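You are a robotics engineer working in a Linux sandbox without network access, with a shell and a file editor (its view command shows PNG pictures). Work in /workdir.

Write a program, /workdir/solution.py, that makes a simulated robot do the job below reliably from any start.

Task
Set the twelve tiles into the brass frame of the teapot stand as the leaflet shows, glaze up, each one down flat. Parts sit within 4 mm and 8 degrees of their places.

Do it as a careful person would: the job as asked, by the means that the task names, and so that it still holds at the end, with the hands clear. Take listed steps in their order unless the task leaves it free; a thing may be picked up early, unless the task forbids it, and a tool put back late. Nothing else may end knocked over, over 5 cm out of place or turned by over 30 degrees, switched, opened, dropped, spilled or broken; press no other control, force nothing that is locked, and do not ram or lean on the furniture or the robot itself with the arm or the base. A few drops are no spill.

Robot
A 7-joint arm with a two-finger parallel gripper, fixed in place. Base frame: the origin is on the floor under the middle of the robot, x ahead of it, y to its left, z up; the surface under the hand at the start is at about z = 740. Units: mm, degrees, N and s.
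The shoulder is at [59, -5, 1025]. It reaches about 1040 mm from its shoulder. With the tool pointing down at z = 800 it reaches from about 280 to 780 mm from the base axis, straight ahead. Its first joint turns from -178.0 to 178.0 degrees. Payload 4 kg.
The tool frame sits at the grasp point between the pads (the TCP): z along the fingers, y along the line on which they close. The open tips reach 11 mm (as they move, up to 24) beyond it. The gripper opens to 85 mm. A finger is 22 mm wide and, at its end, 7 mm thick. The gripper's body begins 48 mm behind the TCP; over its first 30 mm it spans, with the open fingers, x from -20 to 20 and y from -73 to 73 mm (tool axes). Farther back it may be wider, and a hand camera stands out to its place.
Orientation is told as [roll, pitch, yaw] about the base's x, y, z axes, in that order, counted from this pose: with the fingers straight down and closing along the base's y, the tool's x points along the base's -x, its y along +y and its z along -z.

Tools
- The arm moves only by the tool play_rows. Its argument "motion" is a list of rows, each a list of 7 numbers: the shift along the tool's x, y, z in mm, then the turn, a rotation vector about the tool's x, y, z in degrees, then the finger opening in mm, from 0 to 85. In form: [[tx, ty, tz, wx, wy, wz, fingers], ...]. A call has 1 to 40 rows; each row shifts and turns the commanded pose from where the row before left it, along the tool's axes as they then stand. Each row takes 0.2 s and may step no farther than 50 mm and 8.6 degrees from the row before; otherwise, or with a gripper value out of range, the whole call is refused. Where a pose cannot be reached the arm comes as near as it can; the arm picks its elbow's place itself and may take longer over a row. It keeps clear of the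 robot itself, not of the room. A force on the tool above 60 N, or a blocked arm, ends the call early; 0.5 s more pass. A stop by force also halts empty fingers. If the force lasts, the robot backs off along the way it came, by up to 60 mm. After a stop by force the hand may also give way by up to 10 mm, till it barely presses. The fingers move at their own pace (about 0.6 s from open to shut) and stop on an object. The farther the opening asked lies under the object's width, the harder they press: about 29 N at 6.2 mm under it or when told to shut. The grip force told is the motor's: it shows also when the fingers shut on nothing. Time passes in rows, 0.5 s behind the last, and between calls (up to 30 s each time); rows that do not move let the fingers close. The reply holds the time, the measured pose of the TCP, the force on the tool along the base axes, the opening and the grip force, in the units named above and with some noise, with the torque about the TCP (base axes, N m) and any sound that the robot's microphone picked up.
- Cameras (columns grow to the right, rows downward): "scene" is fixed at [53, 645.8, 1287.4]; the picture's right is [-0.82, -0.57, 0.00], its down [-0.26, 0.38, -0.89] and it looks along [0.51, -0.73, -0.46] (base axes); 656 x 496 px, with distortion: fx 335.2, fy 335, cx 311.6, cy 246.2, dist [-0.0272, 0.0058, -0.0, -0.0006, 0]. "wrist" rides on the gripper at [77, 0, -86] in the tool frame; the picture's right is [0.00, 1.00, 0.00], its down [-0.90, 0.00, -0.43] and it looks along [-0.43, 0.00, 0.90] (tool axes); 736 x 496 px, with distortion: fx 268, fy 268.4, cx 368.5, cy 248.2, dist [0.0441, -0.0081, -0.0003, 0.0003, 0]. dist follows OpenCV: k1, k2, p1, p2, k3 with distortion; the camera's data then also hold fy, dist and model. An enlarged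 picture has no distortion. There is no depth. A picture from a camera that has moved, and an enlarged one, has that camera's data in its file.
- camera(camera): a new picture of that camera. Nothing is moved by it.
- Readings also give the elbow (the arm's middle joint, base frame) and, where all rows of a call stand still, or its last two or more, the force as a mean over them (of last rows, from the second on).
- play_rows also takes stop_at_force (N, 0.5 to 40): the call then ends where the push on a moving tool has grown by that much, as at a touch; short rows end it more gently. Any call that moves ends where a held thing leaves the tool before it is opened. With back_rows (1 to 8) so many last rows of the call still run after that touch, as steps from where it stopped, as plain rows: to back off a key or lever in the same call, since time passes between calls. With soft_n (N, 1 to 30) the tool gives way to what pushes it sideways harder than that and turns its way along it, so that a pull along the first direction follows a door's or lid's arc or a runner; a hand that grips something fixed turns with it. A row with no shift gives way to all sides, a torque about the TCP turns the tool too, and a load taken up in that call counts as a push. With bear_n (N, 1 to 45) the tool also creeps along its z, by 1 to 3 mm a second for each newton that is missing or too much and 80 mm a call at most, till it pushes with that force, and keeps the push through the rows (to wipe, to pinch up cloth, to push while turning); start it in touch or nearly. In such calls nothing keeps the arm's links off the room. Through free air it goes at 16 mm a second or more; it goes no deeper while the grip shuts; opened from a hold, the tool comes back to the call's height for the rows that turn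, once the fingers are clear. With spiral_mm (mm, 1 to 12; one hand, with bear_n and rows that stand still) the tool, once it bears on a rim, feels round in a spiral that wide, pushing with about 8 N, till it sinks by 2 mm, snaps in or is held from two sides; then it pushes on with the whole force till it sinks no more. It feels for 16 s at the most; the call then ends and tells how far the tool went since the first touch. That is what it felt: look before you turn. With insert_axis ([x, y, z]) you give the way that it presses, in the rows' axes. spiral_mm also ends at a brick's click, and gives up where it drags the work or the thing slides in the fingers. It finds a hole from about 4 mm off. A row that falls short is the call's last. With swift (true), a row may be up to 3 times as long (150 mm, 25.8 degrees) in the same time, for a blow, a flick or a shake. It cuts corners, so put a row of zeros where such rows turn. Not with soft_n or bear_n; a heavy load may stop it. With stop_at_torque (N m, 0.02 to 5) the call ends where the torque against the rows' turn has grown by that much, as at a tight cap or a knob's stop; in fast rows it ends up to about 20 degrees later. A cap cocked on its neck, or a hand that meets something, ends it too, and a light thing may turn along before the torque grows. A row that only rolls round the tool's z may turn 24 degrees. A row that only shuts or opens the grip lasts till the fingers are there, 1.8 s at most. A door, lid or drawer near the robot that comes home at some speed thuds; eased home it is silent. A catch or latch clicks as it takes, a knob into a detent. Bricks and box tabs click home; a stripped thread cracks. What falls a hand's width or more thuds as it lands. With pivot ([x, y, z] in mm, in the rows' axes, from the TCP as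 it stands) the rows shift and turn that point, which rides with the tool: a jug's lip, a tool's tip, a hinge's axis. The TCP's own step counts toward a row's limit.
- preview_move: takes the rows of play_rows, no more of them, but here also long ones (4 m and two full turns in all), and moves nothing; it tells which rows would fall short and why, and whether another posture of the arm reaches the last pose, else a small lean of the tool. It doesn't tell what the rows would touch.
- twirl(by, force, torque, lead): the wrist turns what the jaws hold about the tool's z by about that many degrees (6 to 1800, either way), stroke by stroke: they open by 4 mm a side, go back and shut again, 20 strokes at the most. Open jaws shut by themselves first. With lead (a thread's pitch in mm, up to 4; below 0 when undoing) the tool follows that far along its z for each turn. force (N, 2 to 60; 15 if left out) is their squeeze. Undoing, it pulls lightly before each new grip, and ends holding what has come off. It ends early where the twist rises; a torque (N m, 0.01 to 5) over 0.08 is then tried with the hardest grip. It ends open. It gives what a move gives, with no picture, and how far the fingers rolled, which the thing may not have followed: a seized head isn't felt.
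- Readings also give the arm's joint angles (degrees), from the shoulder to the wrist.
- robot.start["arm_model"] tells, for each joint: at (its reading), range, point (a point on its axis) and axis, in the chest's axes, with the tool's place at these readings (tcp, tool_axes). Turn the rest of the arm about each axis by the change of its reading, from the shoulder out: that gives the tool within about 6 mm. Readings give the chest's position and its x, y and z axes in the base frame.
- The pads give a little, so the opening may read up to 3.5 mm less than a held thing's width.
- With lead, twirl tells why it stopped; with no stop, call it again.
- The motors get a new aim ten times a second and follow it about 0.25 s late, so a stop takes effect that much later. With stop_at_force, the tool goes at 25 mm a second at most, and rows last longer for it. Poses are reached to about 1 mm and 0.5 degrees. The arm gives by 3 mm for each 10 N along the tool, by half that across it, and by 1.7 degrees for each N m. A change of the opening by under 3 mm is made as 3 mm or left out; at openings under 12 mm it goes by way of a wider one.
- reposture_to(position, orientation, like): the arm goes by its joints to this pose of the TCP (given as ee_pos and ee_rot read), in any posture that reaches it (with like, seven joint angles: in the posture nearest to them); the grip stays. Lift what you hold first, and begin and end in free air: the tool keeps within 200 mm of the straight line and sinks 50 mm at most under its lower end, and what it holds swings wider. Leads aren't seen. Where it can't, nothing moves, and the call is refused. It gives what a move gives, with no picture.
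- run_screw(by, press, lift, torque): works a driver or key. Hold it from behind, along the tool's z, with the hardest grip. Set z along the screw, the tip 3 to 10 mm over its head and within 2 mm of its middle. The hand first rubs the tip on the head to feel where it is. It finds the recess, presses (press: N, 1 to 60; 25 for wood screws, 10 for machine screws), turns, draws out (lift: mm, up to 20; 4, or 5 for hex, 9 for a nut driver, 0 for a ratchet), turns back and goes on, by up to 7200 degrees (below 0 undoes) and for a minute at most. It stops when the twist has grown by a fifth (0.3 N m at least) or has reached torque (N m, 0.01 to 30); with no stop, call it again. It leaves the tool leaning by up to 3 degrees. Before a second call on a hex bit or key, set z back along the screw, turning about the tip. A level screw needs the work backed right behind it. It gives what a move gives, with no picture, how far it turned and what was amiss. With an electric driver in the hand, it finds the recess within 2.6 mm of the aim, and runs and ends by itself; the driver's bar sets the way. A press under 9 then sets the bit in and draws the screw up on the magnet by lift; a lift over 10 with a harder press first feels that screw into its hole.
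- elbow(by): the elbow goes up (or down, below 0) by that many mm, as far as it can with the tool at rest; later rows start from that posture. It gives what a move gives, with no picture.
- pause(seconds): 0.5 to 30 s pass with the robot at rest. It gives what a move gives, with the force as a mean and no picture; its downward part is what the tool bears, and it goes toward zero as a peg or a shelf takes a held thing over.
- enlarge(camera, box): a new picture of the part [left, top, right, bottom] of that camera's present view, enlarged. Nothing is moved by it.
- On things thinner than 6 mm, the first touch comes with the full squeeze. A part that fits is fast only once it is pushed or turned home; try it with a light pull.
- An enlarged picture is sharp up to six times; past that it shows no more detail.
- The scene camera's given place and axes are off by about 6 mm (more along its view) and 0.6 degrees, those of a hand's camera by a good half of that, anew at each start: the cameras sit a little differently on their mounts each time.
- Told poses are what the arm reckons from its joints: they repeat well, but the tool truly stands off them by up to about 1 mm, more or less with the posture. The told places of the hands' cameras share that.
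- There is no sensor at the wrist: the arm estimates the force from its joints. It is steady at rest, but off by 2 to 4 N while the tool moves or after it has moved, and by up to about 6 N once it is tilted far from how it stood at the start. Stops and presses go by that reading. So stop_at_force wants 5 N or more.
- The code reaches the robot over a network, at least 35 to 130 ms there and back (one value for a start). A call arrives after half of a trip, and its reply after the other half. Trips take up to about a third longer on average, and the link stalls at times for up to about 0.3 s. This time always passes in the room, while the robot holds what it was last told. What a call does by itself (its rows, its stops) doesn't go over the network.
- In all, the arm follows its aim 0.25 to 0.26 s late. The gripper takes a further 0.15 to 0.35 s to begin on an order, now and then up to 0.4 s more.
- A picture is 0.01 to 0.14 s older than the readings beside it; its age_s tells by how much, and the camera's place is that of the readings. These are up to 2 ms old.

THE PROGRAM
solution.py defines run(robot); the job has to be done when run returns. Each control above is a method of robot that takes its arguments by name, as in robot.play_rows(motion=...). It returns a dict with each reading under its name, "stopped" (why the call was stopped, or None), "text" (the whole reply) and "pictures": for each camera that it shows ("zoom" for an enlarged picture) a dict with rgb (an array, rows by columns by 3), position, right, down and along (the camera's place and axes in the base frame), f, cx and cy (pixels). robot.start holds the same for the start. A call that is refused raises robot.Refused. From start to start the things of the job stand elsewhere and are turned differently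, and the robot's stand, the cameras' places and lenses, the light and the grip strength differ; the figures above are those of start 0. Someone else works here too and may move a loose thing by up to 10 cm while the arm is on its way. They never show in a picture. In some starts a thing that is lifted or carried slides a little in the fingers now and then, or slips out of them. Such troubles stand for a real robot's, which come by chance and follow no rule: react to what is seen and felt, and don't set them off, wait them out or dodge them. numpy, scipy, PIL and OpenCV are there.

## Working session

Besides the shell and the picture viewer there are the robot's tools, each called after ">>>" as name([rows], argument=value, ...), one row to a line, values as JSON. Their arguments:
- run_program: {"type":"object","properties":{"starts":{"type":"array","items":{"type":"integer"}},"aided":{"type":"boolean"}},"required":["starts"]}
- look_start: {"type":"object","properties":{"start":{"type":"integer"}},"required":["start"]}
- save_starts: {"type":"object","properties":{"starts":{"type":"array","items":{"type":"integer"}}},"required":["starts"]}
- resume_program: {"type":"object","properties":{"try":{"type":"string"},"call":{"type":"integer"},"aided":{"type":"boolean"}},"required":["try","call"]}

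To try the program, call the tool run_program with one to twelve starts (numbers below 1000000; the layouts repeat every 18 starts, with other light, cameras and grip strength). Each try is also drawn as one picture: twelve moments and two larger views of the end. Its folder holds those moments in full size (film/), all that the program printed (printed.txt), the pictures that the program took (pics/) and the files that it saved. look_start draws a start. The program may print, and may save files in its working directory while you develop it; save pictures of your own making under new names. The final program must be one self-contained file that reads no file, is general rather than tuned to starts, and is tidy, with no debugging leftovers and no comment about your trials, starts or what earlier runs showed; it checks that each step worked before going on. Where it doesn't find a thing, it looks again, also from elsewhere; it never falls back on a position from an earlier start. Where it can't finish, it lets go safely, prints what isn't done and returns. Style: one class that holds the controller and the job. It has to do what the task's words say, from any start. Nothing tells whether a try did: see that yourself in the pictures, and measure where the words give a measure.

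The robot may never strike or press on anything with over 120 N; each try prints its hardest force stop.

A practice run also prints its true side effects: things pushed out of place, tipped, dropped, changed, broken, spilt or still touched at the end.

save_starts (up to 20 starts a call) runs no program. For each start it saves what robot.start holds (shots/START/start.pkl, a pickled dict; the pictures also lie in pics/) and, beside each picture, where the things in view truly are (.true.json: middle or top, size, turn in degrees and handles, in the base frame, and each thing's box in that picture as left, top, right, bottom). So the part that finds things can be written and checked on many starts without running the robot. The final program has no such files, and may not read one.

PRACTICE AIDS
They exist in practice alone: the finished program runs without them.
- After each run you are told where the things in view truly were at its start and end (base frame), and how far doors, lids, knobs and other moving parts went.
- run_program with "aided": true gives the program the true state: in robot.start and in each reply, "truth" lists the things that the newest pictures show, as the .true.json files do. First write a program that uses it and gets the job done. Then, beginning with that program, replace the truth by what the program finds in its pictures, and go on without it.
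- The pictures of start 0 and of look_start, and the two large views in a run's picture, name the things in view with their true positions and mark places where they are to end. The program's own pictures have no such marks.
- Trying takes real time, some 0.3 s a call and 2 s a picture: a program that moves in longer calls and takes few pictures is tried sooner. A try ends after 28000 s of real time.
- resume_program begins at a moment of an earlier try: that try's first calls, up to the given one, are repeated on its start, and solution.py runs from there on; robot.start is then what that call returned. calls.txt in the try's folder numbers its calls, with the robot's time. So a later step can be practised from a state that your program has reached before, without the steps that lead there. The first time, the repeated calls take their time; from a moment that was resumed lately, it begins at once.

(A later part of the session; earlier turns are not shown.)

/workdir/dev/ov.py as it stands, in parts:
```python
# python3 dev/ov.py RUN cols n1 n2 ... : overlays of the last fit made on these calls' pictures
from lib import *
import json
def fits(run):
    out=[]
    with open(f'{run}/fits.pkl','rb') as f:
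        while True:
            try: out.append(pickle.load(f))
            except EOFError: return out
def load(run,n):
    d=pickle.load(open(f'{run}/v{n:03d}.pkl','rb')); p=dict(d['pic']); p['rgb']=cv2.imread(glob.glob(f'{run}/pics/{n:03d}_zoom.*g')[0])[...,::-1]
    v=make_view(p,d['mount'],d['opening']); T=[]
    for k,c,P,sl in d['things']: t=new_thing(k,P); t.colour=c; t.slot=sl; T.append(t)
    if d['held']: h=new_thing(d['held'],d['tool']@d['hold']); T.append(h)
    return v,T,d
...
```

View /workdir/my/m1.png

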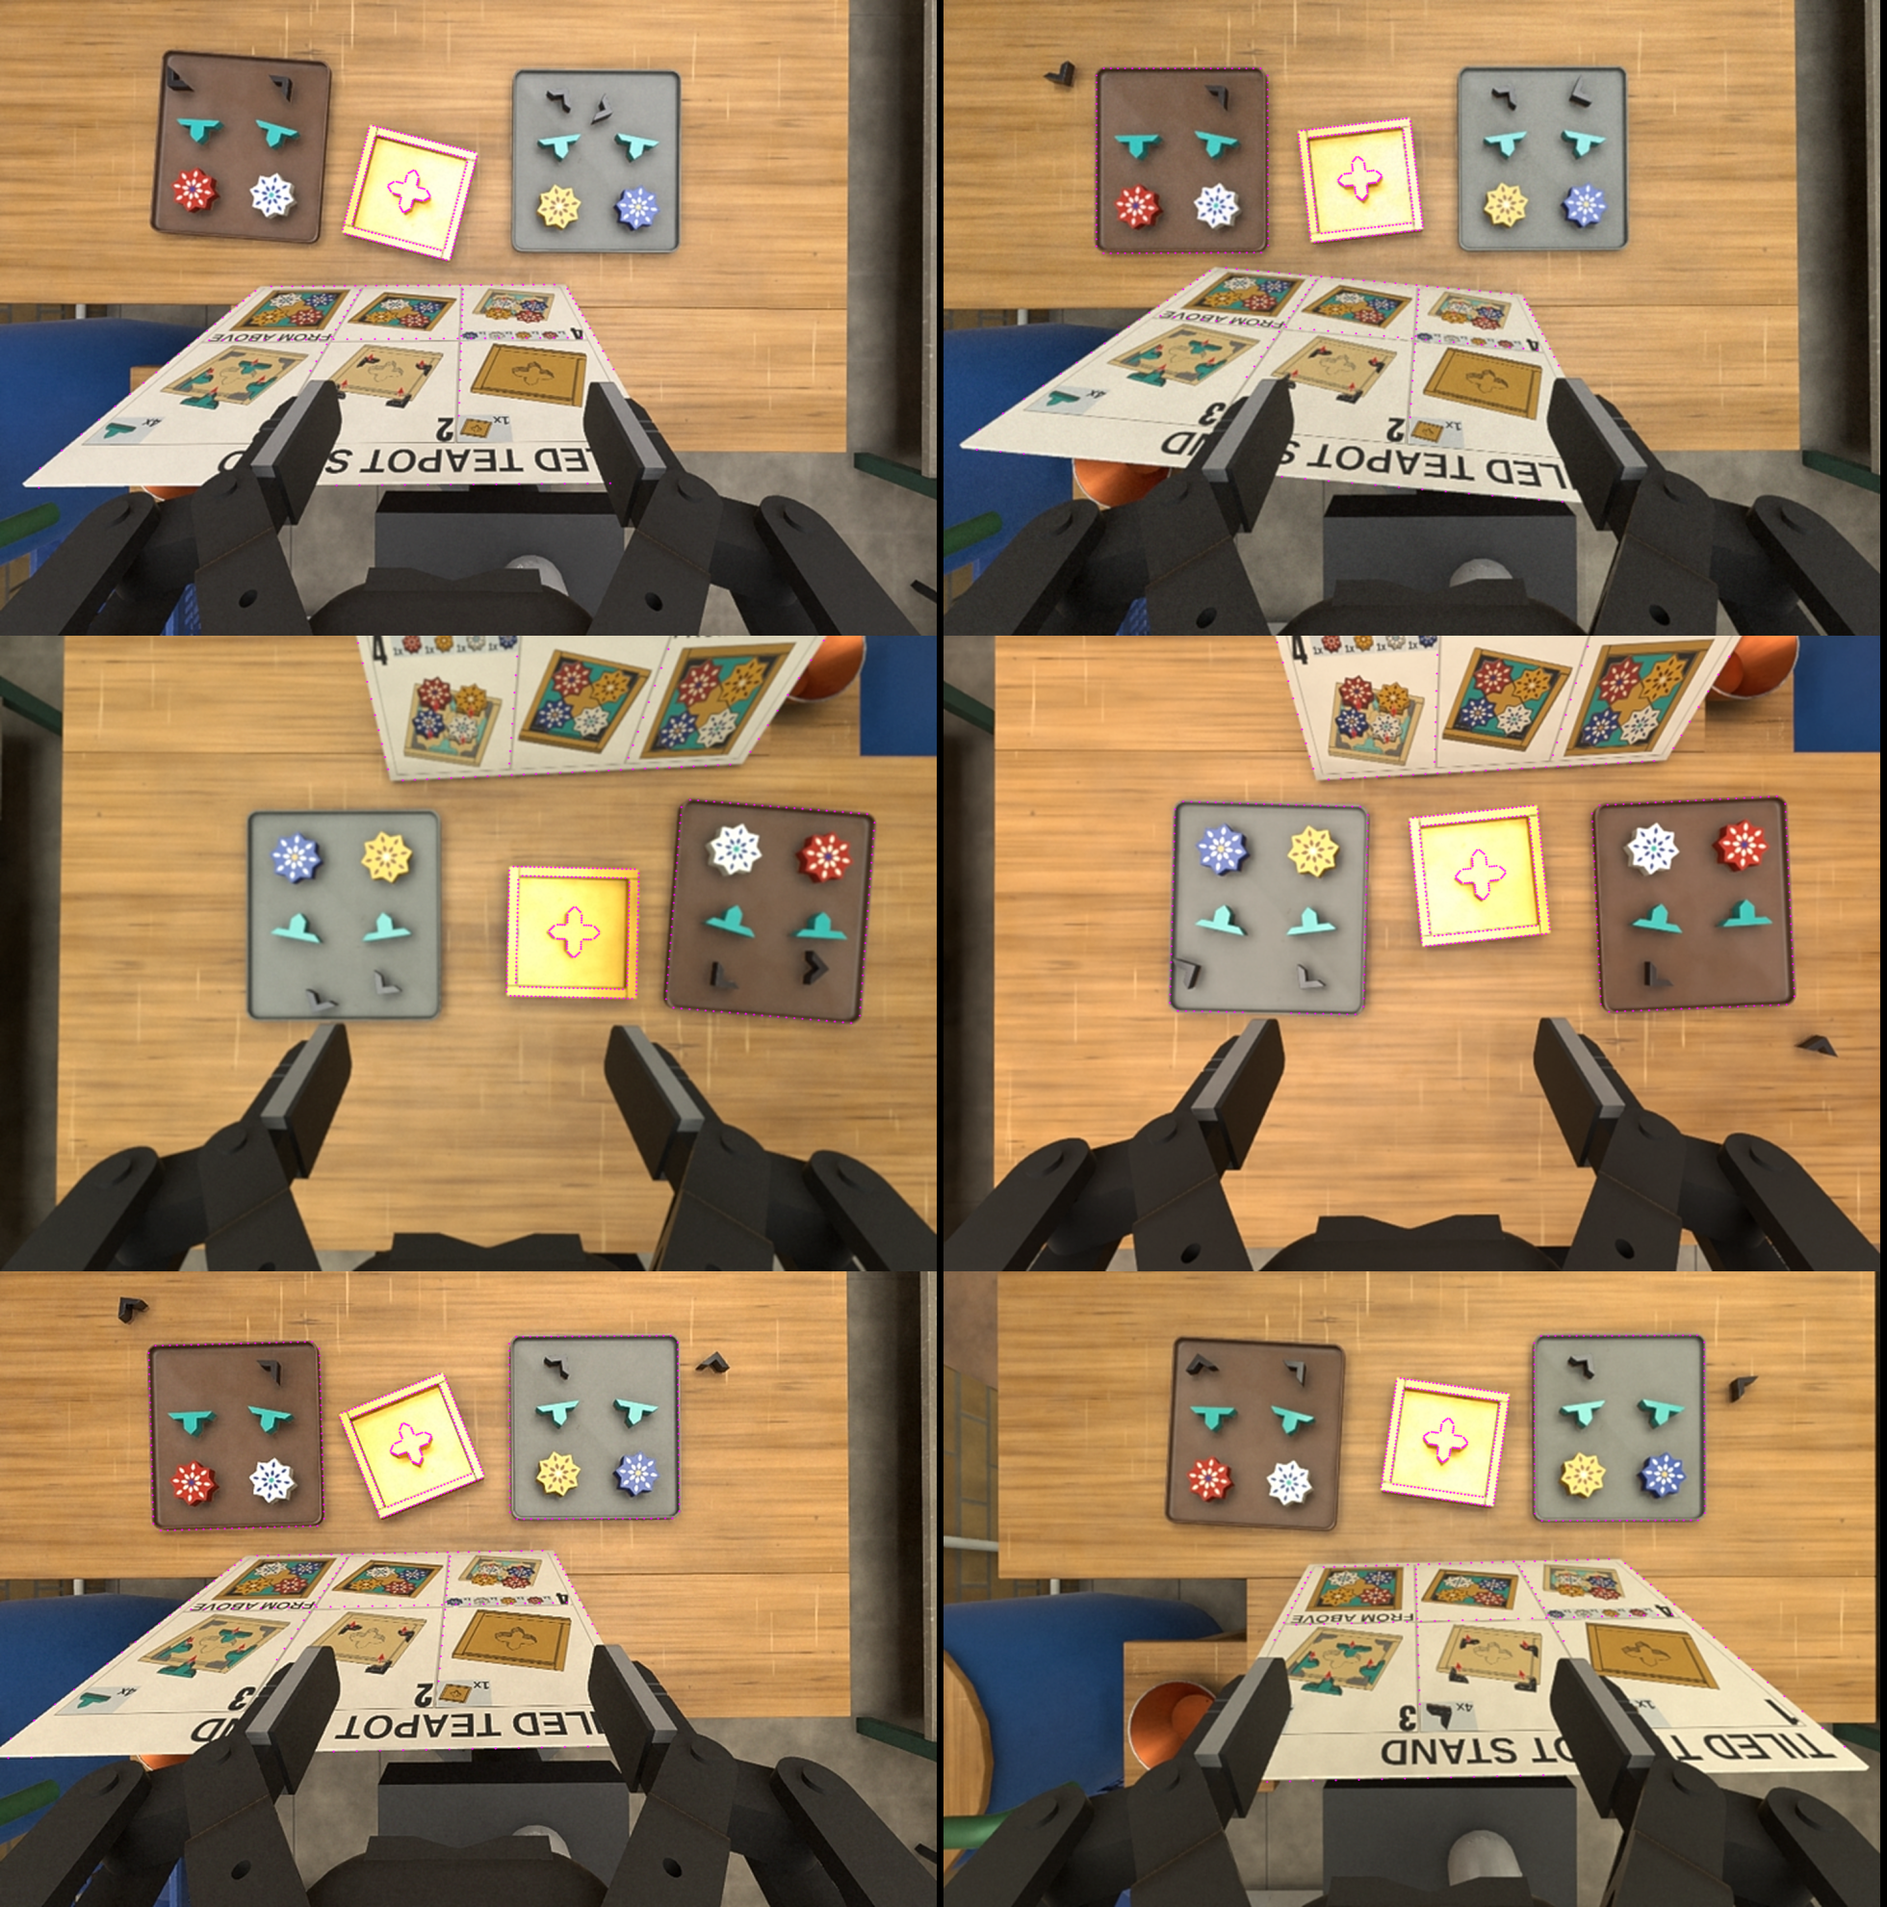

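```bash
cd /workdir; python3 - <<'EOF'
p='dev/ov.py'; s=open(p).read()
s=s.replace("cv2.imread(glob.glob(f'{run}/pics/{n:03d}_zoom.*g')[0])","cv2.imread(num(glob.glob(f'{run}/pics/*_zoom.png'))[num(glob.glob(f'{run}/v*.pkl')).index(f'{run}/v{n:03d}.pkl')])")
s=s.replace("def fits(run):","import re\ndef num(L): return sorted(L,key=lambda f:int(re.findall(r'\\d+',f.split('/')[-1])[0]))\ndef fits(run):")
open(p,'w').write(s)
EOF
ls runs/008_start0/v*.pkl | wc -l; ls runs/008_start0/pics/*zoom.png | wc -l; python3 dev/ov.py 008 3 35 41 42 48 58 79 94 95 161 && echo ok
```

```text
144
144
ok
```

View /workdir/my/m1.png

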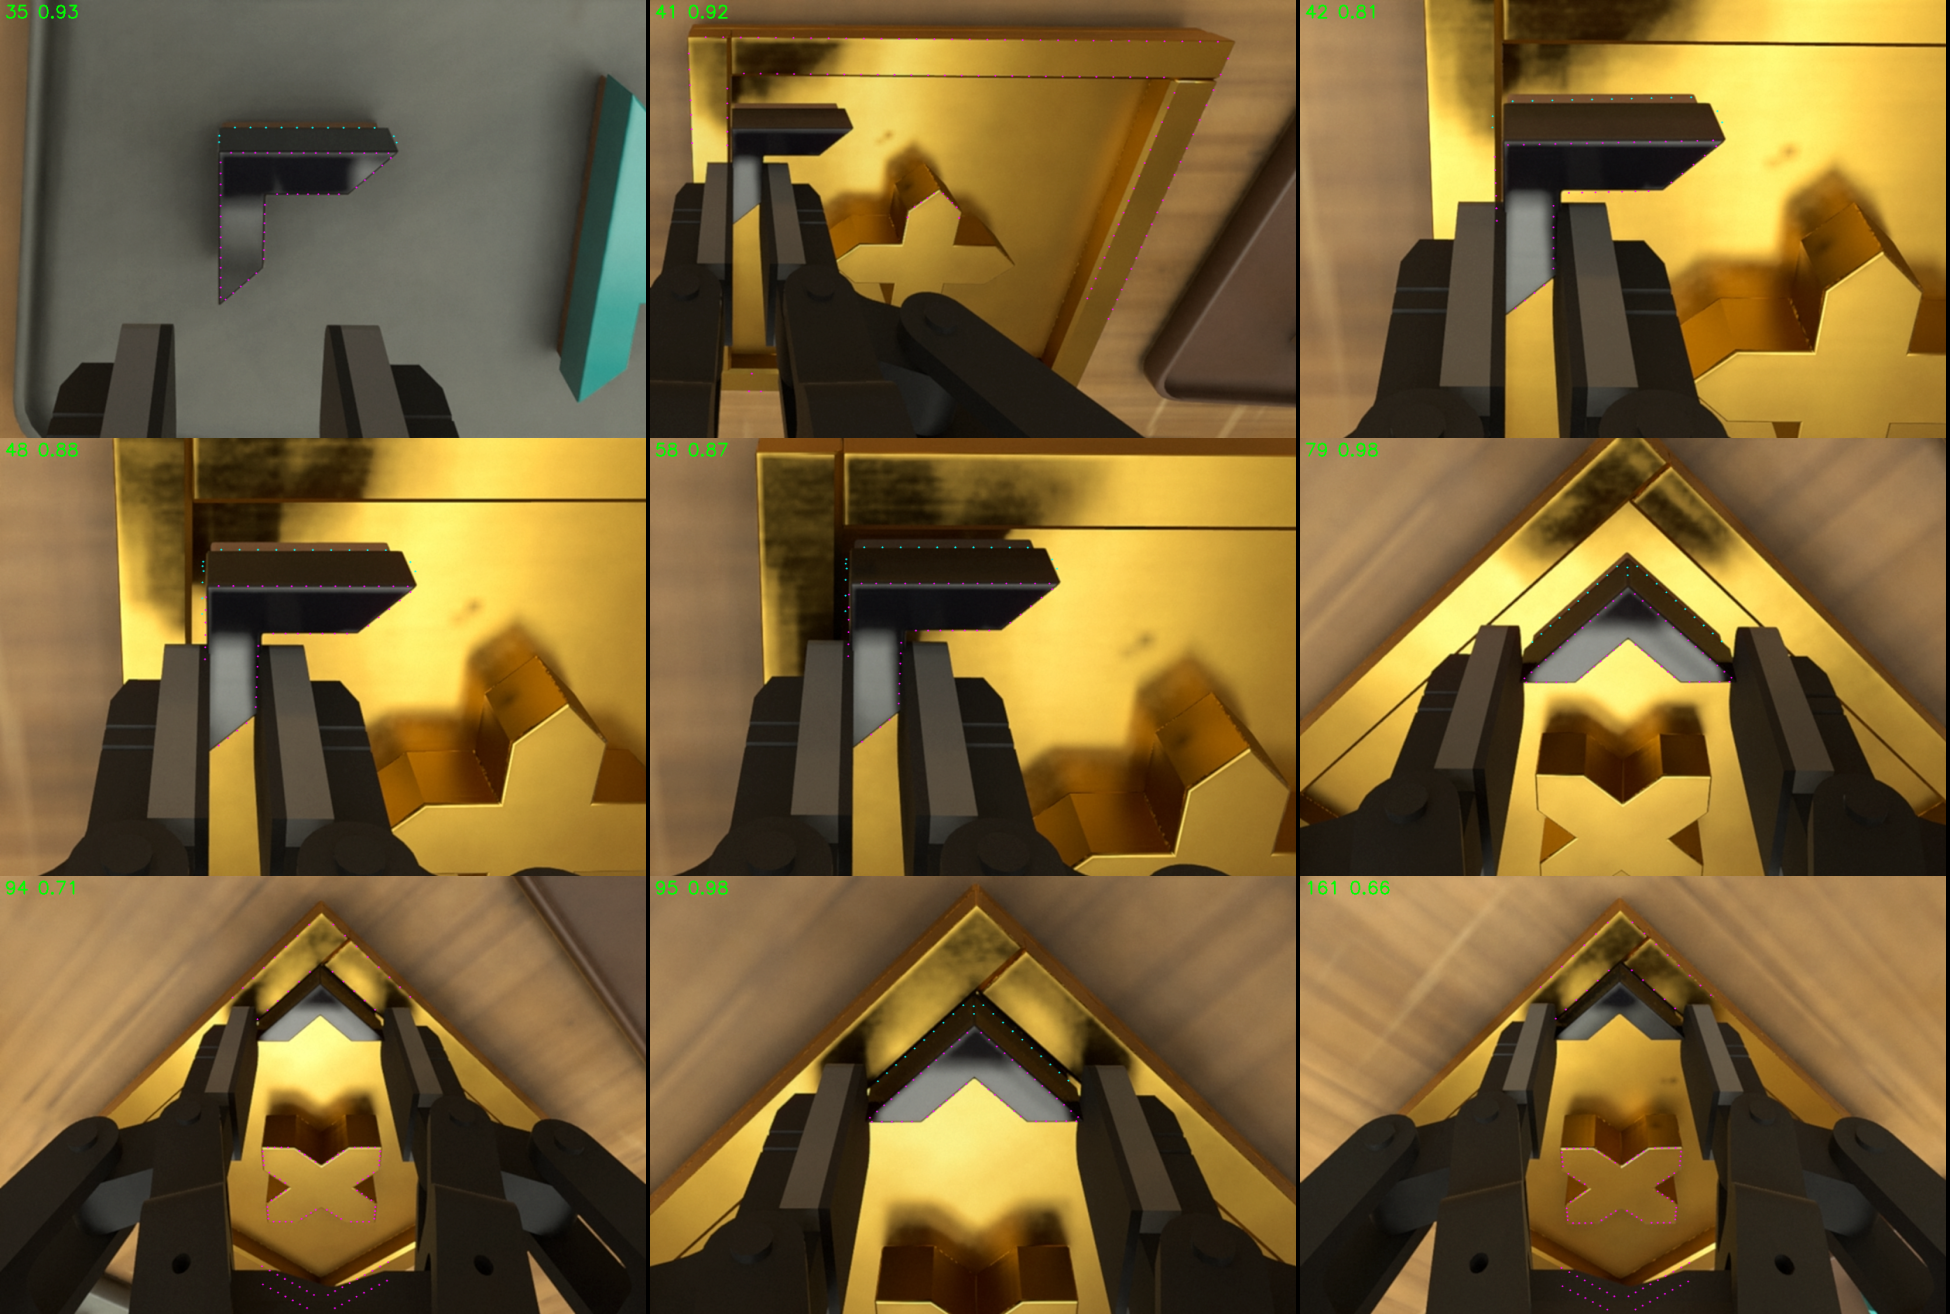

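```bash
cd /workdir && wc -l src/* && cat src/a_geometry.py src/b_vision.py
```

```text
  228 src/a_geometry.py
   77 src/b_vision.py
  105 src/c_fit.py
   56 src/d_find.py
   62 src/e_arm.py
  517 src/f_job.py
   64 src/z_dev.py
 1109 total
"""Sets the twelve tiles into the brass frame of the teapot stand.

All things are modelled as prisms and found by fitting their edges to enlarged
pictures of the hand camera. Poses are 4 x 4 matrices; units are mm and degrees.
"""
import itertools
from types import SimpleNamespace as Record

import cv2
import numpy as np
from numpy.linalg import inv, norm
from scipy import fft, ndimage, optimize
from scipy.spatial.transform import Rotation


# ---------------------------------------------------------------- geometry

def pose(x=0.0, y=0.0, z=0.0, yaw=0.0, pitch=0.0, roll=0.0):
    matrix = np.eye(4)
    matrix[:3, :3] = Rotation.from_euler("xyz", [roll, pitch, yaw], degrees=True).as_matrix()
    matrix[:3, 3] = x, y, z
    return matrix


def pose_of(step):
    """The pose of a shift and a rotation vector; also takes a stack of them."""
    step = np.array(step, float)
    matrix = np.tile(np.eye(4), step.shape[:-1] + (1, 1))
    matrix[..., :3, :3] = Rotation.from_rotvec(step[..., 3:], degrees=True).as_matrix()
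    matrix[..., :3, 3] = step[..., :3]
    return matrix


def step_of(matrix):
    return np.r_[matrix[:3, 3], Rotation.from_matrix(matrix[:3, :3]).as_rotvec(degrees=True)]


def apply(matrix, points):
    return points @ np.swapaxes(matrix[..., :3, :3], -1, -2) + matrix[..., None, :3, 3]


def wrap(angle):
    return (angle + 180) % 360 - 180


def yaw_of(matrix):
    return np.degrees(np.arctan2(matrix[1, 0], matrix[0, 0]))


def tilt_of(matrix):
    return np.degrees(np.arccos(np.clip(matrix[2, 2], -1, 1)))


def apart(a, b):
    """The distance between two poses as seen from above."""
    return norm(a[:2, 3] - b[:2, 3])


def repeat(points, times):
    """The plane points, repeated round the origin."""
    return np.vstack([np.array(points, float) @ pose(yaw=360 * k / times)[:2, :2].T
                      for k in range(times)])


def box(left, right, near, far):
    return np.array([[left, near], [right, near], [right, far], [left, far]], float)


def prism(outline, low, high, place=np.eye(4)):
    return Record(outline=np.array(outline, float), low=low, high=high, place=place)


def prism_distance(solid, points):
    """How far points, given in the prism's axes, lie outside it (below 0: inside)."""
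    start = solid.outline
    side = np.roll(start, -1, 0) - start
    dx, dy = points[..., :1] - start[:, 0], points[..., 1:2] - start[:, 1]
    along = np.clip((dx * side[:, 0] + dy * side[:, 1]) / (side ** 2).sum(1), 0, 1)
    flat = np.hypot(dx - along * side[:, 0], dy - along * side[:, 1]).min(-1)
    crossed = ((dy < 0) != (dy < side[:, 1])) & ((dx * side[:, 1] < dy * side[:, 0]) == (side[:, 1] > 0))
    flat[crossed.sum(-1) % 2 == 1] *= -1
    height = np.maximum(solid.low - points[..., 2], points[..., 2] - solid.high)
    return np.where(np.minimum(flat, height) > 0, np.hypot(flat, height), np.maximum(flat, height))


def hidden(points, eye, things):
    """Which of the points the things hide from the eye."""
    result = np.zeros(len(points), bool)
    points = points + 0.5 * (eye - points) / norm(eye - points, axis=1, keepdims=True)
    for thing in things:
        for solid in thing.shape.solids:
            inward = inv(thing.pose @ solid.place)
            start = apply(inward, points)
            ray = apply(inward, eye[None]) - start + 1e-9
            low, high = np.r_[solid.outline.min(0), solid.low], np.r_[solid.outline.max(0), solid.high]
            ends = np.sort([(low - start) / ray, (high - start) / ray], axis=0)
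            first, last = np.maximum(ends[0].max(1), 0), np.minimum(ends[1].min(1), 1)
            test = np.flatnonzero((last > first) & ~result)
            steps = np.linspace(first[test], last[test], 12)[1:-1, :, None]
            result[test] = (prism_distance(solid, start[test] + steps * ray[test]) < 0).any(0)
    return result


# ------------------------------------------------------------------ shapes

def lines(segments, spacing, weight=1.0, inset=0.0):
    """Samples of straight edges, in rows of point, direction, outward normal and weight."""
    rows = []
    for start, end in np.array(segments, float):
        length = norm(end - start)
        direction = (end - start) / length
        outward = np.cross(direction, [0, 0, 1]) * bool(inset)
        count = max(1, round(length / spacing))
        for share in (np.arange(count) + 1) / (count + 1):
            rows.append(np.r_[start + share * (end - start) - inset * outward, direction, outward, weight])
    return np.array(rows)


def ring(outline, z, spacing, weight=1.0, inset=0.0):
    points = np.c_[outline, np.full(len(outline), z)]
    return lines(list(zip(points, np.roll(points, -1, 0))), spacing, weight, inset)


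def shape(solids, edges=(), turn=360, grain=1.0):
    """turn: the angle after which it looks the same; grain: the resolution to seek it at."""
    edges = np.vstack(edges) if len(edges) else np.zeros((0, 10))
    radius = max(norm(apply(s.place, np.c_[s.outline, np.full(len(s.outline), z)])[:, :2], axis=1).max()
                 for s in solids for z in (s.low, s.high))
    return Record(solids=solids, edges=edges, turn=turn, grain=grain, radius=radius)


def tile_shape(outline, bevel, plain, turn=360, decor=()):
    """A tile, with its origin on the glazed top; plain: points of that top that bear no decor."""
    sides = lines([[[*point, -1], [*point, -GLAZE + 1]] for point in outline], 4, 0.3)
    edges = [ring(outline, 0, 2, inset=bevel), ring(outline, -GLAZE, 3, 0.3), sides, *decor]
    tile = shape([prism(outline, -TILE, 0)], edges, turn)
    tile.plain, tile.corners = (np.pad(points, ((0, 0), (0, 1))) for points in (plain, outline))
    return tile


def frame_shape():
    """The frame, with its origin on the cross, level with the tops of seated tiles."""
    cross = repeat([[21.62, -8.38], [30, 0], [21.62, 8.38], [8.38, 8.38]], 4)
    solids = [prism(box(-75, 75, -75, 75), -FRAME, -TILE), prism(cross, -TILE, 0)]
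    solids += [prism(box(-75, 63, -75, -63), -TILE, -RIM, pose(yaw=yaw)) for yaw in (0, 90, 180, 270)]
    edges = [ring(cross, 0, 3, inset=0.4), ring(repeat([[74.7, 74.7]], 4), -RIM, 5),
             ring(repeat([[64, 64]], 4), -RIM, 5)]
    return shape(solids, edges, turn=90, grain=2.0)


def tray_shape():
    """A tray, with its origin on a level with its rim."""
    solids = [prism(box(-115, 115, -125, 125), -TRAY, -TRAY_DEPTH)]
    for yaw in (0, 180):
        solids += [prism(side, -TRAY_DEPTH, 0, pose(yaw=yaw))
                   for side in (box(109, 115, -125, 125), box(-115, 115, 119, 125))]
    return shape(solids, [ring(box(-115, 115, -125, 125), 0, 10, inset=1.7)], turn=180, grain=3.0)


def leaflet_shape():
    """The leaflet on its easel, with its origin on the table; x is the reader's right."""
    board = pose(y=-96.5, roll=60)
    print_lines = [[[-210, 0], [210, 0]], [[-210, 305], [210, 305]], [[-210, 135], [210, 135]]]
    print_lines += [[[u, 0], [u, top]] for u, top in ((-210, 305), (210, 305), (-69, 260), (69, 260))]
    segments = apply(board, np.pad(np.array(print_lines, float), ((0, 0), (0, 0), (0, 1))))
    easel = prism([[-96, 0], [97, 0], [60, 265]], -210, 210, pose(yaw=90, roll=90))
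    return shape([easel], [lines(segments, 15)], grain=4.0)


def hand_shape(opening):
    """What of the gripper hides things from the camera, in the tool's axes."""
    half, tip = opening / 2, finger_reach(opening)
    finger = [[half - 0.5, tip + 0.5], [half + 8, tip + 0.5], [half + 19, tip - 14],
              [half + 21, tip - 38], [half - 0.5, tip - 38]]
    link = [[half - 1, tip - 36], [half + 36, tip - 36], [80, -90], [0, -90]]
    return shape([prism(outline, -width, width, pose(yaw=yaw, roll=90))
                  for outline, width in ((finger, 11.5), (link, 20)) for yaw in (90, -90)])


def finger_reach(opening):
    """How far the finger tips stand beyond the TCP."""
    return 24 - 57.15 + np.sqrt(57.15 ** 2 - ((opening - 12) / 2) ** 2)


TILE, GLAZE = 15.0, 10.5            # a tile's height, and how far the glaze runs down its sides
FRAME, RIM = 24.0, 6.5              # the frame's height, and how far its rim lies under the cross
TRAY, TRAY_DEPTH = 11.0, 7.0

CORNER = np.array([[0, 0], [28.6, 0], [20.92, 7.68], [7.68, 7.68], [7.68, 20.92], [0, 28.6]]) - 14.3
EDGE = np.array([[-29.3, 0], [29.3, 0], [21.62, 7.68], [8.38, 7.68], [8.38, 20.92], [0, 29.3],
                 [-8.38, 20.92], [-8.38, 7.68], [-21.62, 7.68]]) - [0, 14.65]
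STAR = repeat([[30, 0], [21.21, 8.79]], 8)
PETALS = repeat([[5.4, 0], [8.5, -2.5], [13.8, 0], [8.5, 2.5],
                 [16.4, 0], [20, -2.1], [25.1, 0], [20, 2.1]], 8).reshape(-1, 4, 2)
SHAPES = {
    "corner": tile_shape(CORNER, 0.26, [[-10, -10], [-3, -10], [4, -10], [-10, -3], [-10, 4]]),
    "edge": tile_shape(EDGE, 0.17, [[-18, -11], [-9, -11], [9, -11], [18, -11], [0, -3], [0, 6]]),
    "star": tile_shape(STAR, -0.08, repeat([[16.6, 6.9]], 8), 45, [ring(p, 0, 5, 0.3, -0.5) for p in PETALS]),
    "frame": frame_shape(),
    "tray": tray_shape(),
    "leaflet": leaflet_shape(),
}

# The leaflet's steps in their order. Its reader looks along the frame's y axis.
STEPS = [
    [Record(kind="corner", colour="black", seat=pose(yaw=yaw) @ pose(-47, -47)) for yaw in (0, 90, 180, 270)],
    [Record(kind="edge", colour="teal", seat=pose(yaw=yaw) @ pose(0, -46.65)) for yaw in (0, 90, 180, 270)],
    [Record(kind="star", colour=colour, seat=pose(x, y))
     for colour, x, y in (("red", -31, 31), ("yellow", 31, 31), ("white", 31, -31), ("blue", -31, -31))],
]
SLOTS = [slot for step in STEPS for slot in step]
HUES = {"red": -10, "yellow": -80, "blue": 110, "teal": 187}


def new_thing(kind, place):
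    return Record(kind=kind, shape=SHAPES[kind], pose=place, colour=None, slot=None, score=0.0)


def seats(slot):
    """All poses in the frame in which a tile fills the slot."""
    return [slot.seat @ pose(yaw=yaw) for yaw in range(0, 360, SHAPES[slot.kind].turn)]


def misfit(tile, target):
    """How far the worst corner of a tile lies from where it would lie at the target pose."""
    corners = tile.shape.corners
    return norm(apply(tile.pose, corners) - apply(target, corners), axis=1).max()


# ------------------------------------------------------------------ vision

def make_view(picture, mount_error, opening):
    """A picture with its camera's corrected pose and the gripper that stands in it."""
    told = np.eye(4)
    axes = np.c_[picture["right"], picture["down"], picture["along"]]
    told[:3, :3], told[:3, 3] = Rotation.from_matrix(axes).as_matrix(), picture["position"]
    hand = Record(shape=hand_shape(opening), pose=told @ inv(CAMERA))
    return Record(image=np.sqrt(np.asarray(picture["rgb"], np.float32)), f=picture["f"],
                  centre=complex(picture["cx"], picture["cy"]), camera=told @ mount_error, hand=hand)


def project(view, points):
    """The pixels of base frame points, as complex numbers column + row * j."""
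    seen = apply(inv(view.camera), points)
    return view.centre + view.f * (seen[..., 0] + 1j * seen[..., 1]) / np.maximum(seen[..., 2], 1)


def in_picture(view, pixels, margin=3):
    rows, columns = view.image.shape[:2]
    return ((pixels.real > margin) & (pixels.real < columns - 1 - margin)
            & (pixels.imag > margin) & (pixels.imag < rows - 1 - margin))


def visible(view, points, things):
    return in_picture(view, project(view, points)) & ~hidden(points, view.camera[:3, 3], [view.hand, *things])


def pixels_per_mm(view, point):
    return view.f / max(apply(inv(view.camera), point[None])[0, 2], 30)


def sample(image, pixels):
    """The image's values at a two-dimensional array of pixels."""
    return cv2.remap(image, pixels.real.astype(np.float32), pixels.imag.astype(np.float32),
                     cv2.INTER_LINEAR, borderMode=cv2.BORDER_REPLICATE)


def edge_field(image, blur):
    """For each pixel the doubled angle of the edge there, as a vector up to 1 long."""
    image = cv2.GaussianBlur(image, (0, 0), blur)
    dx, dy = cv2.Scharr(image, -1, 1, 0, scale=1 / 32), cv2.Scharr(image, -1, 0, 1, scale=1 / 32)
    xx, yy, xy = (dx * dx).sum(2), (dy * dy).sum(2), (dx * dy).sum(2)
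    floor = 12 * np.median(xx + yy) + 0.004 / blur ** 2
    return np.dstack([xx - yy, 2 * xy]) / (xx + yy + floor)[..., None].astype(np.float32)


def candidates(view, kind, centre, half, level, least):
    """Poses at which the outline of a kind matches the view, rectified on a level plane."""
    outline = SHAPES[kind]
    grain = outline.grain
    x, y = (c + np.arange(-int(h / grain), int(h / grain) + 1) * grain for c, h in zip(centre, half))
    pixels = project(view, np.dstack([*np.meshgrid(x, y), np.full((len(y), len(x)), level)]))
    blur = max(0.7, 0.3 * grain * pixels_per_mm(view, np.r_[centre, level]))
    field = sample(cv2.GaussianBlur(edge_field(view.image, blur), (0, 0), blur), pixels)
    across, along = np.gradient(pixels)
    across, along = across / abs(across), along / abs(along)
    field = (field[..., 0] + 1j * field[..., 1]) * np.conj(along) ** 2 * in_picture(view, pixels)
    field = np.conj(field) if (across / along).imag.mean() < 0 else field
    size = [fft.next_fast_len(n + int(outline.radius / grain)) for n in field.shape]
    spectrum = fft.fft2(field.astype(np.complex64), size)
    edges = outline.edges[(outline.edges[:, 9] == 1) | (outline.edges[:, 2] == 0)]
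    yaws = np.linspace(0, outline.turn, int(outline.turn * outline.radius / grain / 100) + 1, endpoint=False)
    scores = []
    for yaw in yaws:
        spin = np.exp(1j * np.radians(yaw))
        at = np.round((edges[:, 0] + 1j * edges[:, 1]) * spin / grain)
        template = np.zeros(size, np.complex64)
        np.add.at(template, (at.imag.astype(int), at.real.astype(int)),
                  -((edges[:, 3] + 1j * edges[:, 4]) * spin) ** 2 / len(edges))
        scores.append(fft.ifft2(spectrum * np.conj(fft.fft2(template))).real[:len(y), :len(x)])
    best, which = np.max(scores, 0), np.argmax(scores, 0)
    peaks = np.argwhere((best == ndimage.maximum_filter(best, 7)) & (best > least))
    peaks = sorted(map(tuple, peaks), key=lambda peak: -best[peak])
    return [(best[i, j], pose(x[j], y[i], level, yaws[which[i, j]])) for i, j in peaks]
```

```bash
cd /workdir && cat src/c_fit.py src/d_find.py src/e_arm.py
```

```text
def seen_edges(thing, view, others):
    edges = thing.shape.edges
    return edges[visible(view, apply(thing.pose, edges[:, :3]), [thing, *others])]


def edge_match(view, field, scale, places, edges):
    """For each of the poses, how well the edges agree with a field of the scaled picture."""
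    at = project(view, apply(places, edges[:, :3]))
    way = project(view, apply(places, edges[:, :3] + edges[:, 3:6])) - at + 1e-9
    found = sample(field, (at + 0.5 + 0.5j) * scale - 0.5 - 0.5j)
    match = -((found[..., 0] - 1j * found[..., 1]) * (way / abs(way)) ** 2).real
    return (match * in_picture(view, at)) @ edges[:, 9] / edges[:, 9].sum()


def search(thing, view, spread, others=(), count=600):
    """Moves a thing to where its edges match the view best, within about twice the spread."""
    edges = seen_edges(thing, view, others)
    if len(edges) == 0:
        return
    edges = edges[::len(edges) // 150 + 1]
    density = pixels_per_mm(view, thing.pose[:3, 3])
    scale = min(1.0, 3 / density)
    field = edge_field(cv2.resize(view.image, None, fx=scale, fy=scale, interpolation=cv2.INTER_AREA), 0.7)
    chance = np.random.default_rng(0)
    mean, covariance = np.zeros(6), np.diag(spread ** 2)
    for blur in np.geomspace(max(0.4, 0.35 * spread[0]), 0.3 * thing.shape.grain, 7):
        width = max(0.5, blur * density * scale)
        steps = chance.multivariate_normal(mean, covariance, count)
        match = edge_match(view, cv2.GaussianBlur(field, (0, 0), width), scale, thing.pose @ pose_of(steps), edges)
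        merit = match * max(1, width / 1.5) - 0.004 * ((steps / spread) ** 2).sum(1)
        best = steps[np.argsort(-merit)[:count // 20]]
        mean, covariance = best.mean(0), 1.3 * np.cov(best.T) + np.diag((0.02 * spread) ** 2)
    thing.pose = thing.pose @ pose_of(mean)


def measure_edges(thing, view, edges, window):
    """How far each edge lies off in the view, how that changes with the pose, and how clear it is.

    Lengths come in units of the view's accuracy.
    """
    density = pixels_per_mm(view, thing.pose[:3, 3])
    unit = max(0.6, 0.15 * density)
    at = project(view, apply(thing.pose, edges[:, :3]))
    way = project(view, apply(thing.pose, edges[:, :3] + 0.1 * edges[:, 3:6])) - at
    normal = 1j * way / abs(way)
    offsets = np.arange(-10, 10.1, 0.25)
    profile = np.mean([sample(view.image, at[:, None] + normal[:, None] * unit * (offsets + 1j * tap))
                       for tap in range(-3, 4)], 0)
    slope = norm(ndimage.gaussian_filter1d(profile, 3, axis=1, order=1), axis=2) * 4
    slope = ndimage.gaussian_filter1d(slope, 2, axis=1)
    peaks = (slope[:, 1:-1] >= slope[:, :-2]) & (slope[:, 1:-1] > slope[:, 2:])
    rating = peaks * slope[:, 1:-1] * np.exp(-0.5 * (offsets[1:-1] / window) ** 2)
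    index = rating.argmax(1) + 1
    before, top, after = (slope[np.arange(len(at)), index + k] for k in (-1, 0, 1))
    off = offsets[index] + 0.125 * (after - before) / np.maximum(2 * top - before - after, 1e-6)
    floor = 1.5 * np.percentile(slope, 20) + 0.03
    clarity = peaks.any(1) * top ** 2 / (top ** 2 + floor ** 2)
    moved = [*apply(thing.pose @ pose_of(0.01 * np.eye(6)), edges[:, :3]),
             apply(thing.pose, edges[:, :3] + 0.01 * edges[:, 6:9])]
    change = ((project(view, np.array(moved)) - at) / normal).real.T / (0.01 * unit)
    return np.clip(off, -10, 10), change, clarity


def fit(thing, view, doubt, others=()):
    """Fits a thing's pose to the view and returns its score, the share of its edges that is there.

    doubt: how far the pose may be off sideways, in height, in tilt and in yaw.
    """
    prior, spread = thing.pose, np.array(doubt, float)[[0, 0, 1, 2, 2, 3]]
    search(thing, view, spread, others)
    edges = seen_edges(thing, view, others)
    thing.score = 0.0
    if (edges[:, 9] == 1).sum() < 0.15 * (thing.shape.edges[:, 9] == 1).sum():
        return thing.score
    weight = edges[:, 9] ** 2
    stiffness = np.diag(1 / np.r_[spread, 0.1] ** 2)        # the seventh unknown widens the outline
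    for window in (4, 2.5, 2):
        off, change, clarity = measure_edges(thing, view, edges, window)
        drift = np.r_[step_of(inv(prior) @ thing.pose), 0]
        step = np.zeros(7)
        for softness in (window, 2, 1, 1):
            pull = change.T * weight * clarity / (1 + ((off - change @ step) / softness) ** 2)
            step = np.linalg.solve(pull @ change + stiffness, pull @ off - stiffness @ drift)
        thing.pose = thing.pose @ pose_of(step[:6])
    thing.score = np.average(clarity * np.exp(-0.5 * ((off - change @ step) / 1.5) ** 2), weights=weight)
    return thing.score


def solve_mount(cameras, sightings, height):
    """The camera's mount error, from poses of the level frame as seen through told cameras.

    Also returns the frame's pose and the largest distance by which a sighting disagrees.
    """
    def misfits(unknown):
        frame = inv(pose(*unknown[6:8], height, unknown[8]))
        return np.array([step_of(frame @ camera @ pose_of(unknown[:6]) @ inv(camera) @ seen)
                         for camera, seen in zip(cameras, sightings)])

    def residuals(unknown):
        return np.r_[(misfits(unknown) / [0.2, 0.2, 0.2, 0.1, 0.1, 0.1]).ravel(), unknown[:6] / [4, 4, 4, 0.5, 0.5, 0.5]]

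    best = optimize.least_squares(residuals, np.r_[np.zeros(6), sightings[0][:2, 3], yaw_of(sightings[0])]).x
    return pose_of(best[:6]), pose(*best[6:8], height, best[8]), norm(misfits(best)[:, :3], axis=1).max()


def find_leaflet(view, frame):
    """The leaflet, sought all round the frame, which it roughly faces; or None."""
    chance = np.random.default_rng(0)
    bearing, distance, turn = chance.uniform([-180, 190, -45], [180, 480, 45], (60000, 3)).T
    steps = np.zeros((len(bearing), 6))
    steps[:, 0], steps[:, 1] = distance * np.cos(np.radians(bearing)), distance * np.sin(np.radians(bearing))
    steps[:, 5] = bearing + turn - 90
    places = pose(*frame.pose[:3, 3] - [0, 0, FRAME]) @ pose_of(steps)
    field, edges = edge_field(view.image, 3.0), SHAPES["leaflet"].edges[::3]
    match = np.concatenate([edge_match(view, field, 1, part, edges) for part in np.split(places, 12)])
    tried = []
    for place in places[np.argsort(-match)[:200]]:
        if len(tried) < 10 and all(apart(place, other.pose) > 25 for other in tried):
            tried.append(new_thing("leaflet", place))

    def evidence(leaflet):
        fit(leaflet, view, (14, 3, 0.4, 4))
        return (fit(leaflet, view, (4, 3, 0.4, 1)) - 0.6) * len(seen_edges(leaflet, view, []))

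    best = max(tried, key=evidence)
    best = max((new_thing("leaflet", best.pose @ pose(x=shift)) for shift in (0, -138, 138)), key=evidence)
    return best if best.score > 0.72 and len(seen_edges(best, view, [])) > 50 else None


def glaze_colour(tile, view, others):
    """The name of the colour on a tile's top, or None if that is hidden."""
    points = apply(tile.pose, tile.shape.plain)
    points = points[visible(view, points, others)]
    if len(points) < 2:
        return None
    red, green, blue = np.median(sample(view.image, project(view, points)[None])[0], 0) + 1
    tint = complex(np.log(red / green), np.log(blue / green))
    if abs(tint) < 0.09:
        return "white" if tile.kind == "star" else "black"
    return min(HUES, key=lambda name: abs(wrap(HUES[name] - np.angle(tint, deg=True))))


def share_seen(thing, view, others):
    return (seen_edges(thing, view, others)[:, 9] == 1).sum() / (thing.shape.edges[:, 9] == 1).sum()


def fit_level(tile, view, doubt, others):
    """Fits a tile freely; where its height and tilt are as expected, fits it again with these kept.

    Returns whether they were.
    """
    expected = tile.pose
    fit(tile, view, doubt, others)
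    change = inv(expected) @ tile.pose
    if abs(change[2, 3]) * tile.shape.radius > 45 or tilt_of(change) * tile.shape.radius > 60:
        return False
    tile.pose = expected @ pose(*change[:2, 3], yaw=yaw_of(change))
    fit(tile, view, (0.7, 0.05, 0.05, 1), others)
    return True


# ------------------------------------------------------------ arm and hand

UPPER_ARM, FOREARM, HAND = 420.8, 314.3, 309.5
REACH = 712.0                       # from the shoulder to the wrist, with the elbow still bent
DOWN = pose(roll=180)
CAMERA = pose(77, 0, -86, pitch=-25.55) @ pose(yaw=90)
OPEN, SHUT = 85.0, 0.0
HAND_SPHERES = np.array([[0, -45, -48, 28], [0, 45, -48, 28], [0, 0, -90, 45], [0, 0, -140, 55],
                         [77, -35, -98, 32], [77, 0, -98, 32], [77, 35, -98, 32],
                         [0, 0, -195, 60], [0, 0, -250, 60], [0, 0, -HAND, 65]])

# A grip: where on the tile's top, which way the pads lie, and how wide the tile is there. With a
# shoulder the pads begin at that point, clear of the tile's other limb; else they are centred on it.
GRIPS = {
    "corner": [Record(at=pose(-4.6, -10.46, yaw=0), width=7.68, shoulder=True, cost=0),
               Record(at=pose(-10.46, -4.6, yaw=90), width=7.68, shoulder=True, cost=0),
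               Record(at=pose(yaw=45), width=40.4, shoulder=False, cost=15),
               Record(at=pose(-7.15, -7.15, yaw=135), width=20.2, shoulder=False, cost=50)],
    "edge": [Record(at=pose(0, -5.0, yaw=90), width=16.76, shoulder=True, cost=0),
             Record(at=pose(10.0, -10.81, yaw=0), width=7.68, shoulder=True, cost=25),
             Record(at=pose(-10.0, -10.81, yaw=180), width=7.68, shoulder=True, cost=25)],
    "star": [Record(at=pose(yaw=22.5 + yaw), width=55.0, shoulder=False, cost=0) for yaw in (0, 45, 90, 135)],
}


def tool_pose(x, y, z, head, lean=0.0):
    """head: the bearing of the camera's side; lean: how far the fingers tip towards that side."""
    return pose(x, y, z, head, -lean) @ DOWN


def raised(place, by):
    return pose(z=by) @ place


def grip_pose(grip, flipped, lean, depth):
    """The tool's pose on a tile, with the lowest point of the fingers that deep under its top."""
    slant = np.radians(abs(lean))
    rear = -11 * np.cos(slant) - depth * np.tan(slant)
    front = min(11 * np.cos(slant), depth / max(np.tan(slant), 1e-6) - 11 * np.cos(slant))
    low, high = (rear, front) if lean >= 0 else (-front, -rear)
    shift = -(low + high) / 2 if not grip.shoulder else -high if flipped else -low
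    tips = tool_pose(shift, 0, 11 * np.sin(slant) - depth, 0, lean)
    return grip.at @ pose(yaw=180 * flipped) @ tips @ pose(z=-finger_reach(grip.width))


def finger_points(opening):
    """Points on the ends of both fingers, in the tool's axes."""
    grid = itertools.product(np.linspace(-11, 11, 7), ((0, 0), (3.5, 0), (7, 0), (0, 8), (8, 8), (18, 15)), (-1, 1))
    return np.array([[x, side * (opening / 2 + out), finger_reach(opening) - up] for x, (out, up), side in grid])


def gap(points, radii, things):
    """The least room between some spheres and the things."""
    least = np.inf
    for thing in things:
        if norm(points[:, :2] - thing.pose[:2, 3], axis=1).min() < thing.shape.radius + np.max(radii) + 30:
            for solid in thing.shape.solids:
                distances = prism_distance(solid, apply(inv(thing.pose @ solid.place), points))
                least = min(least, (distances - radii).min())
    return least
```

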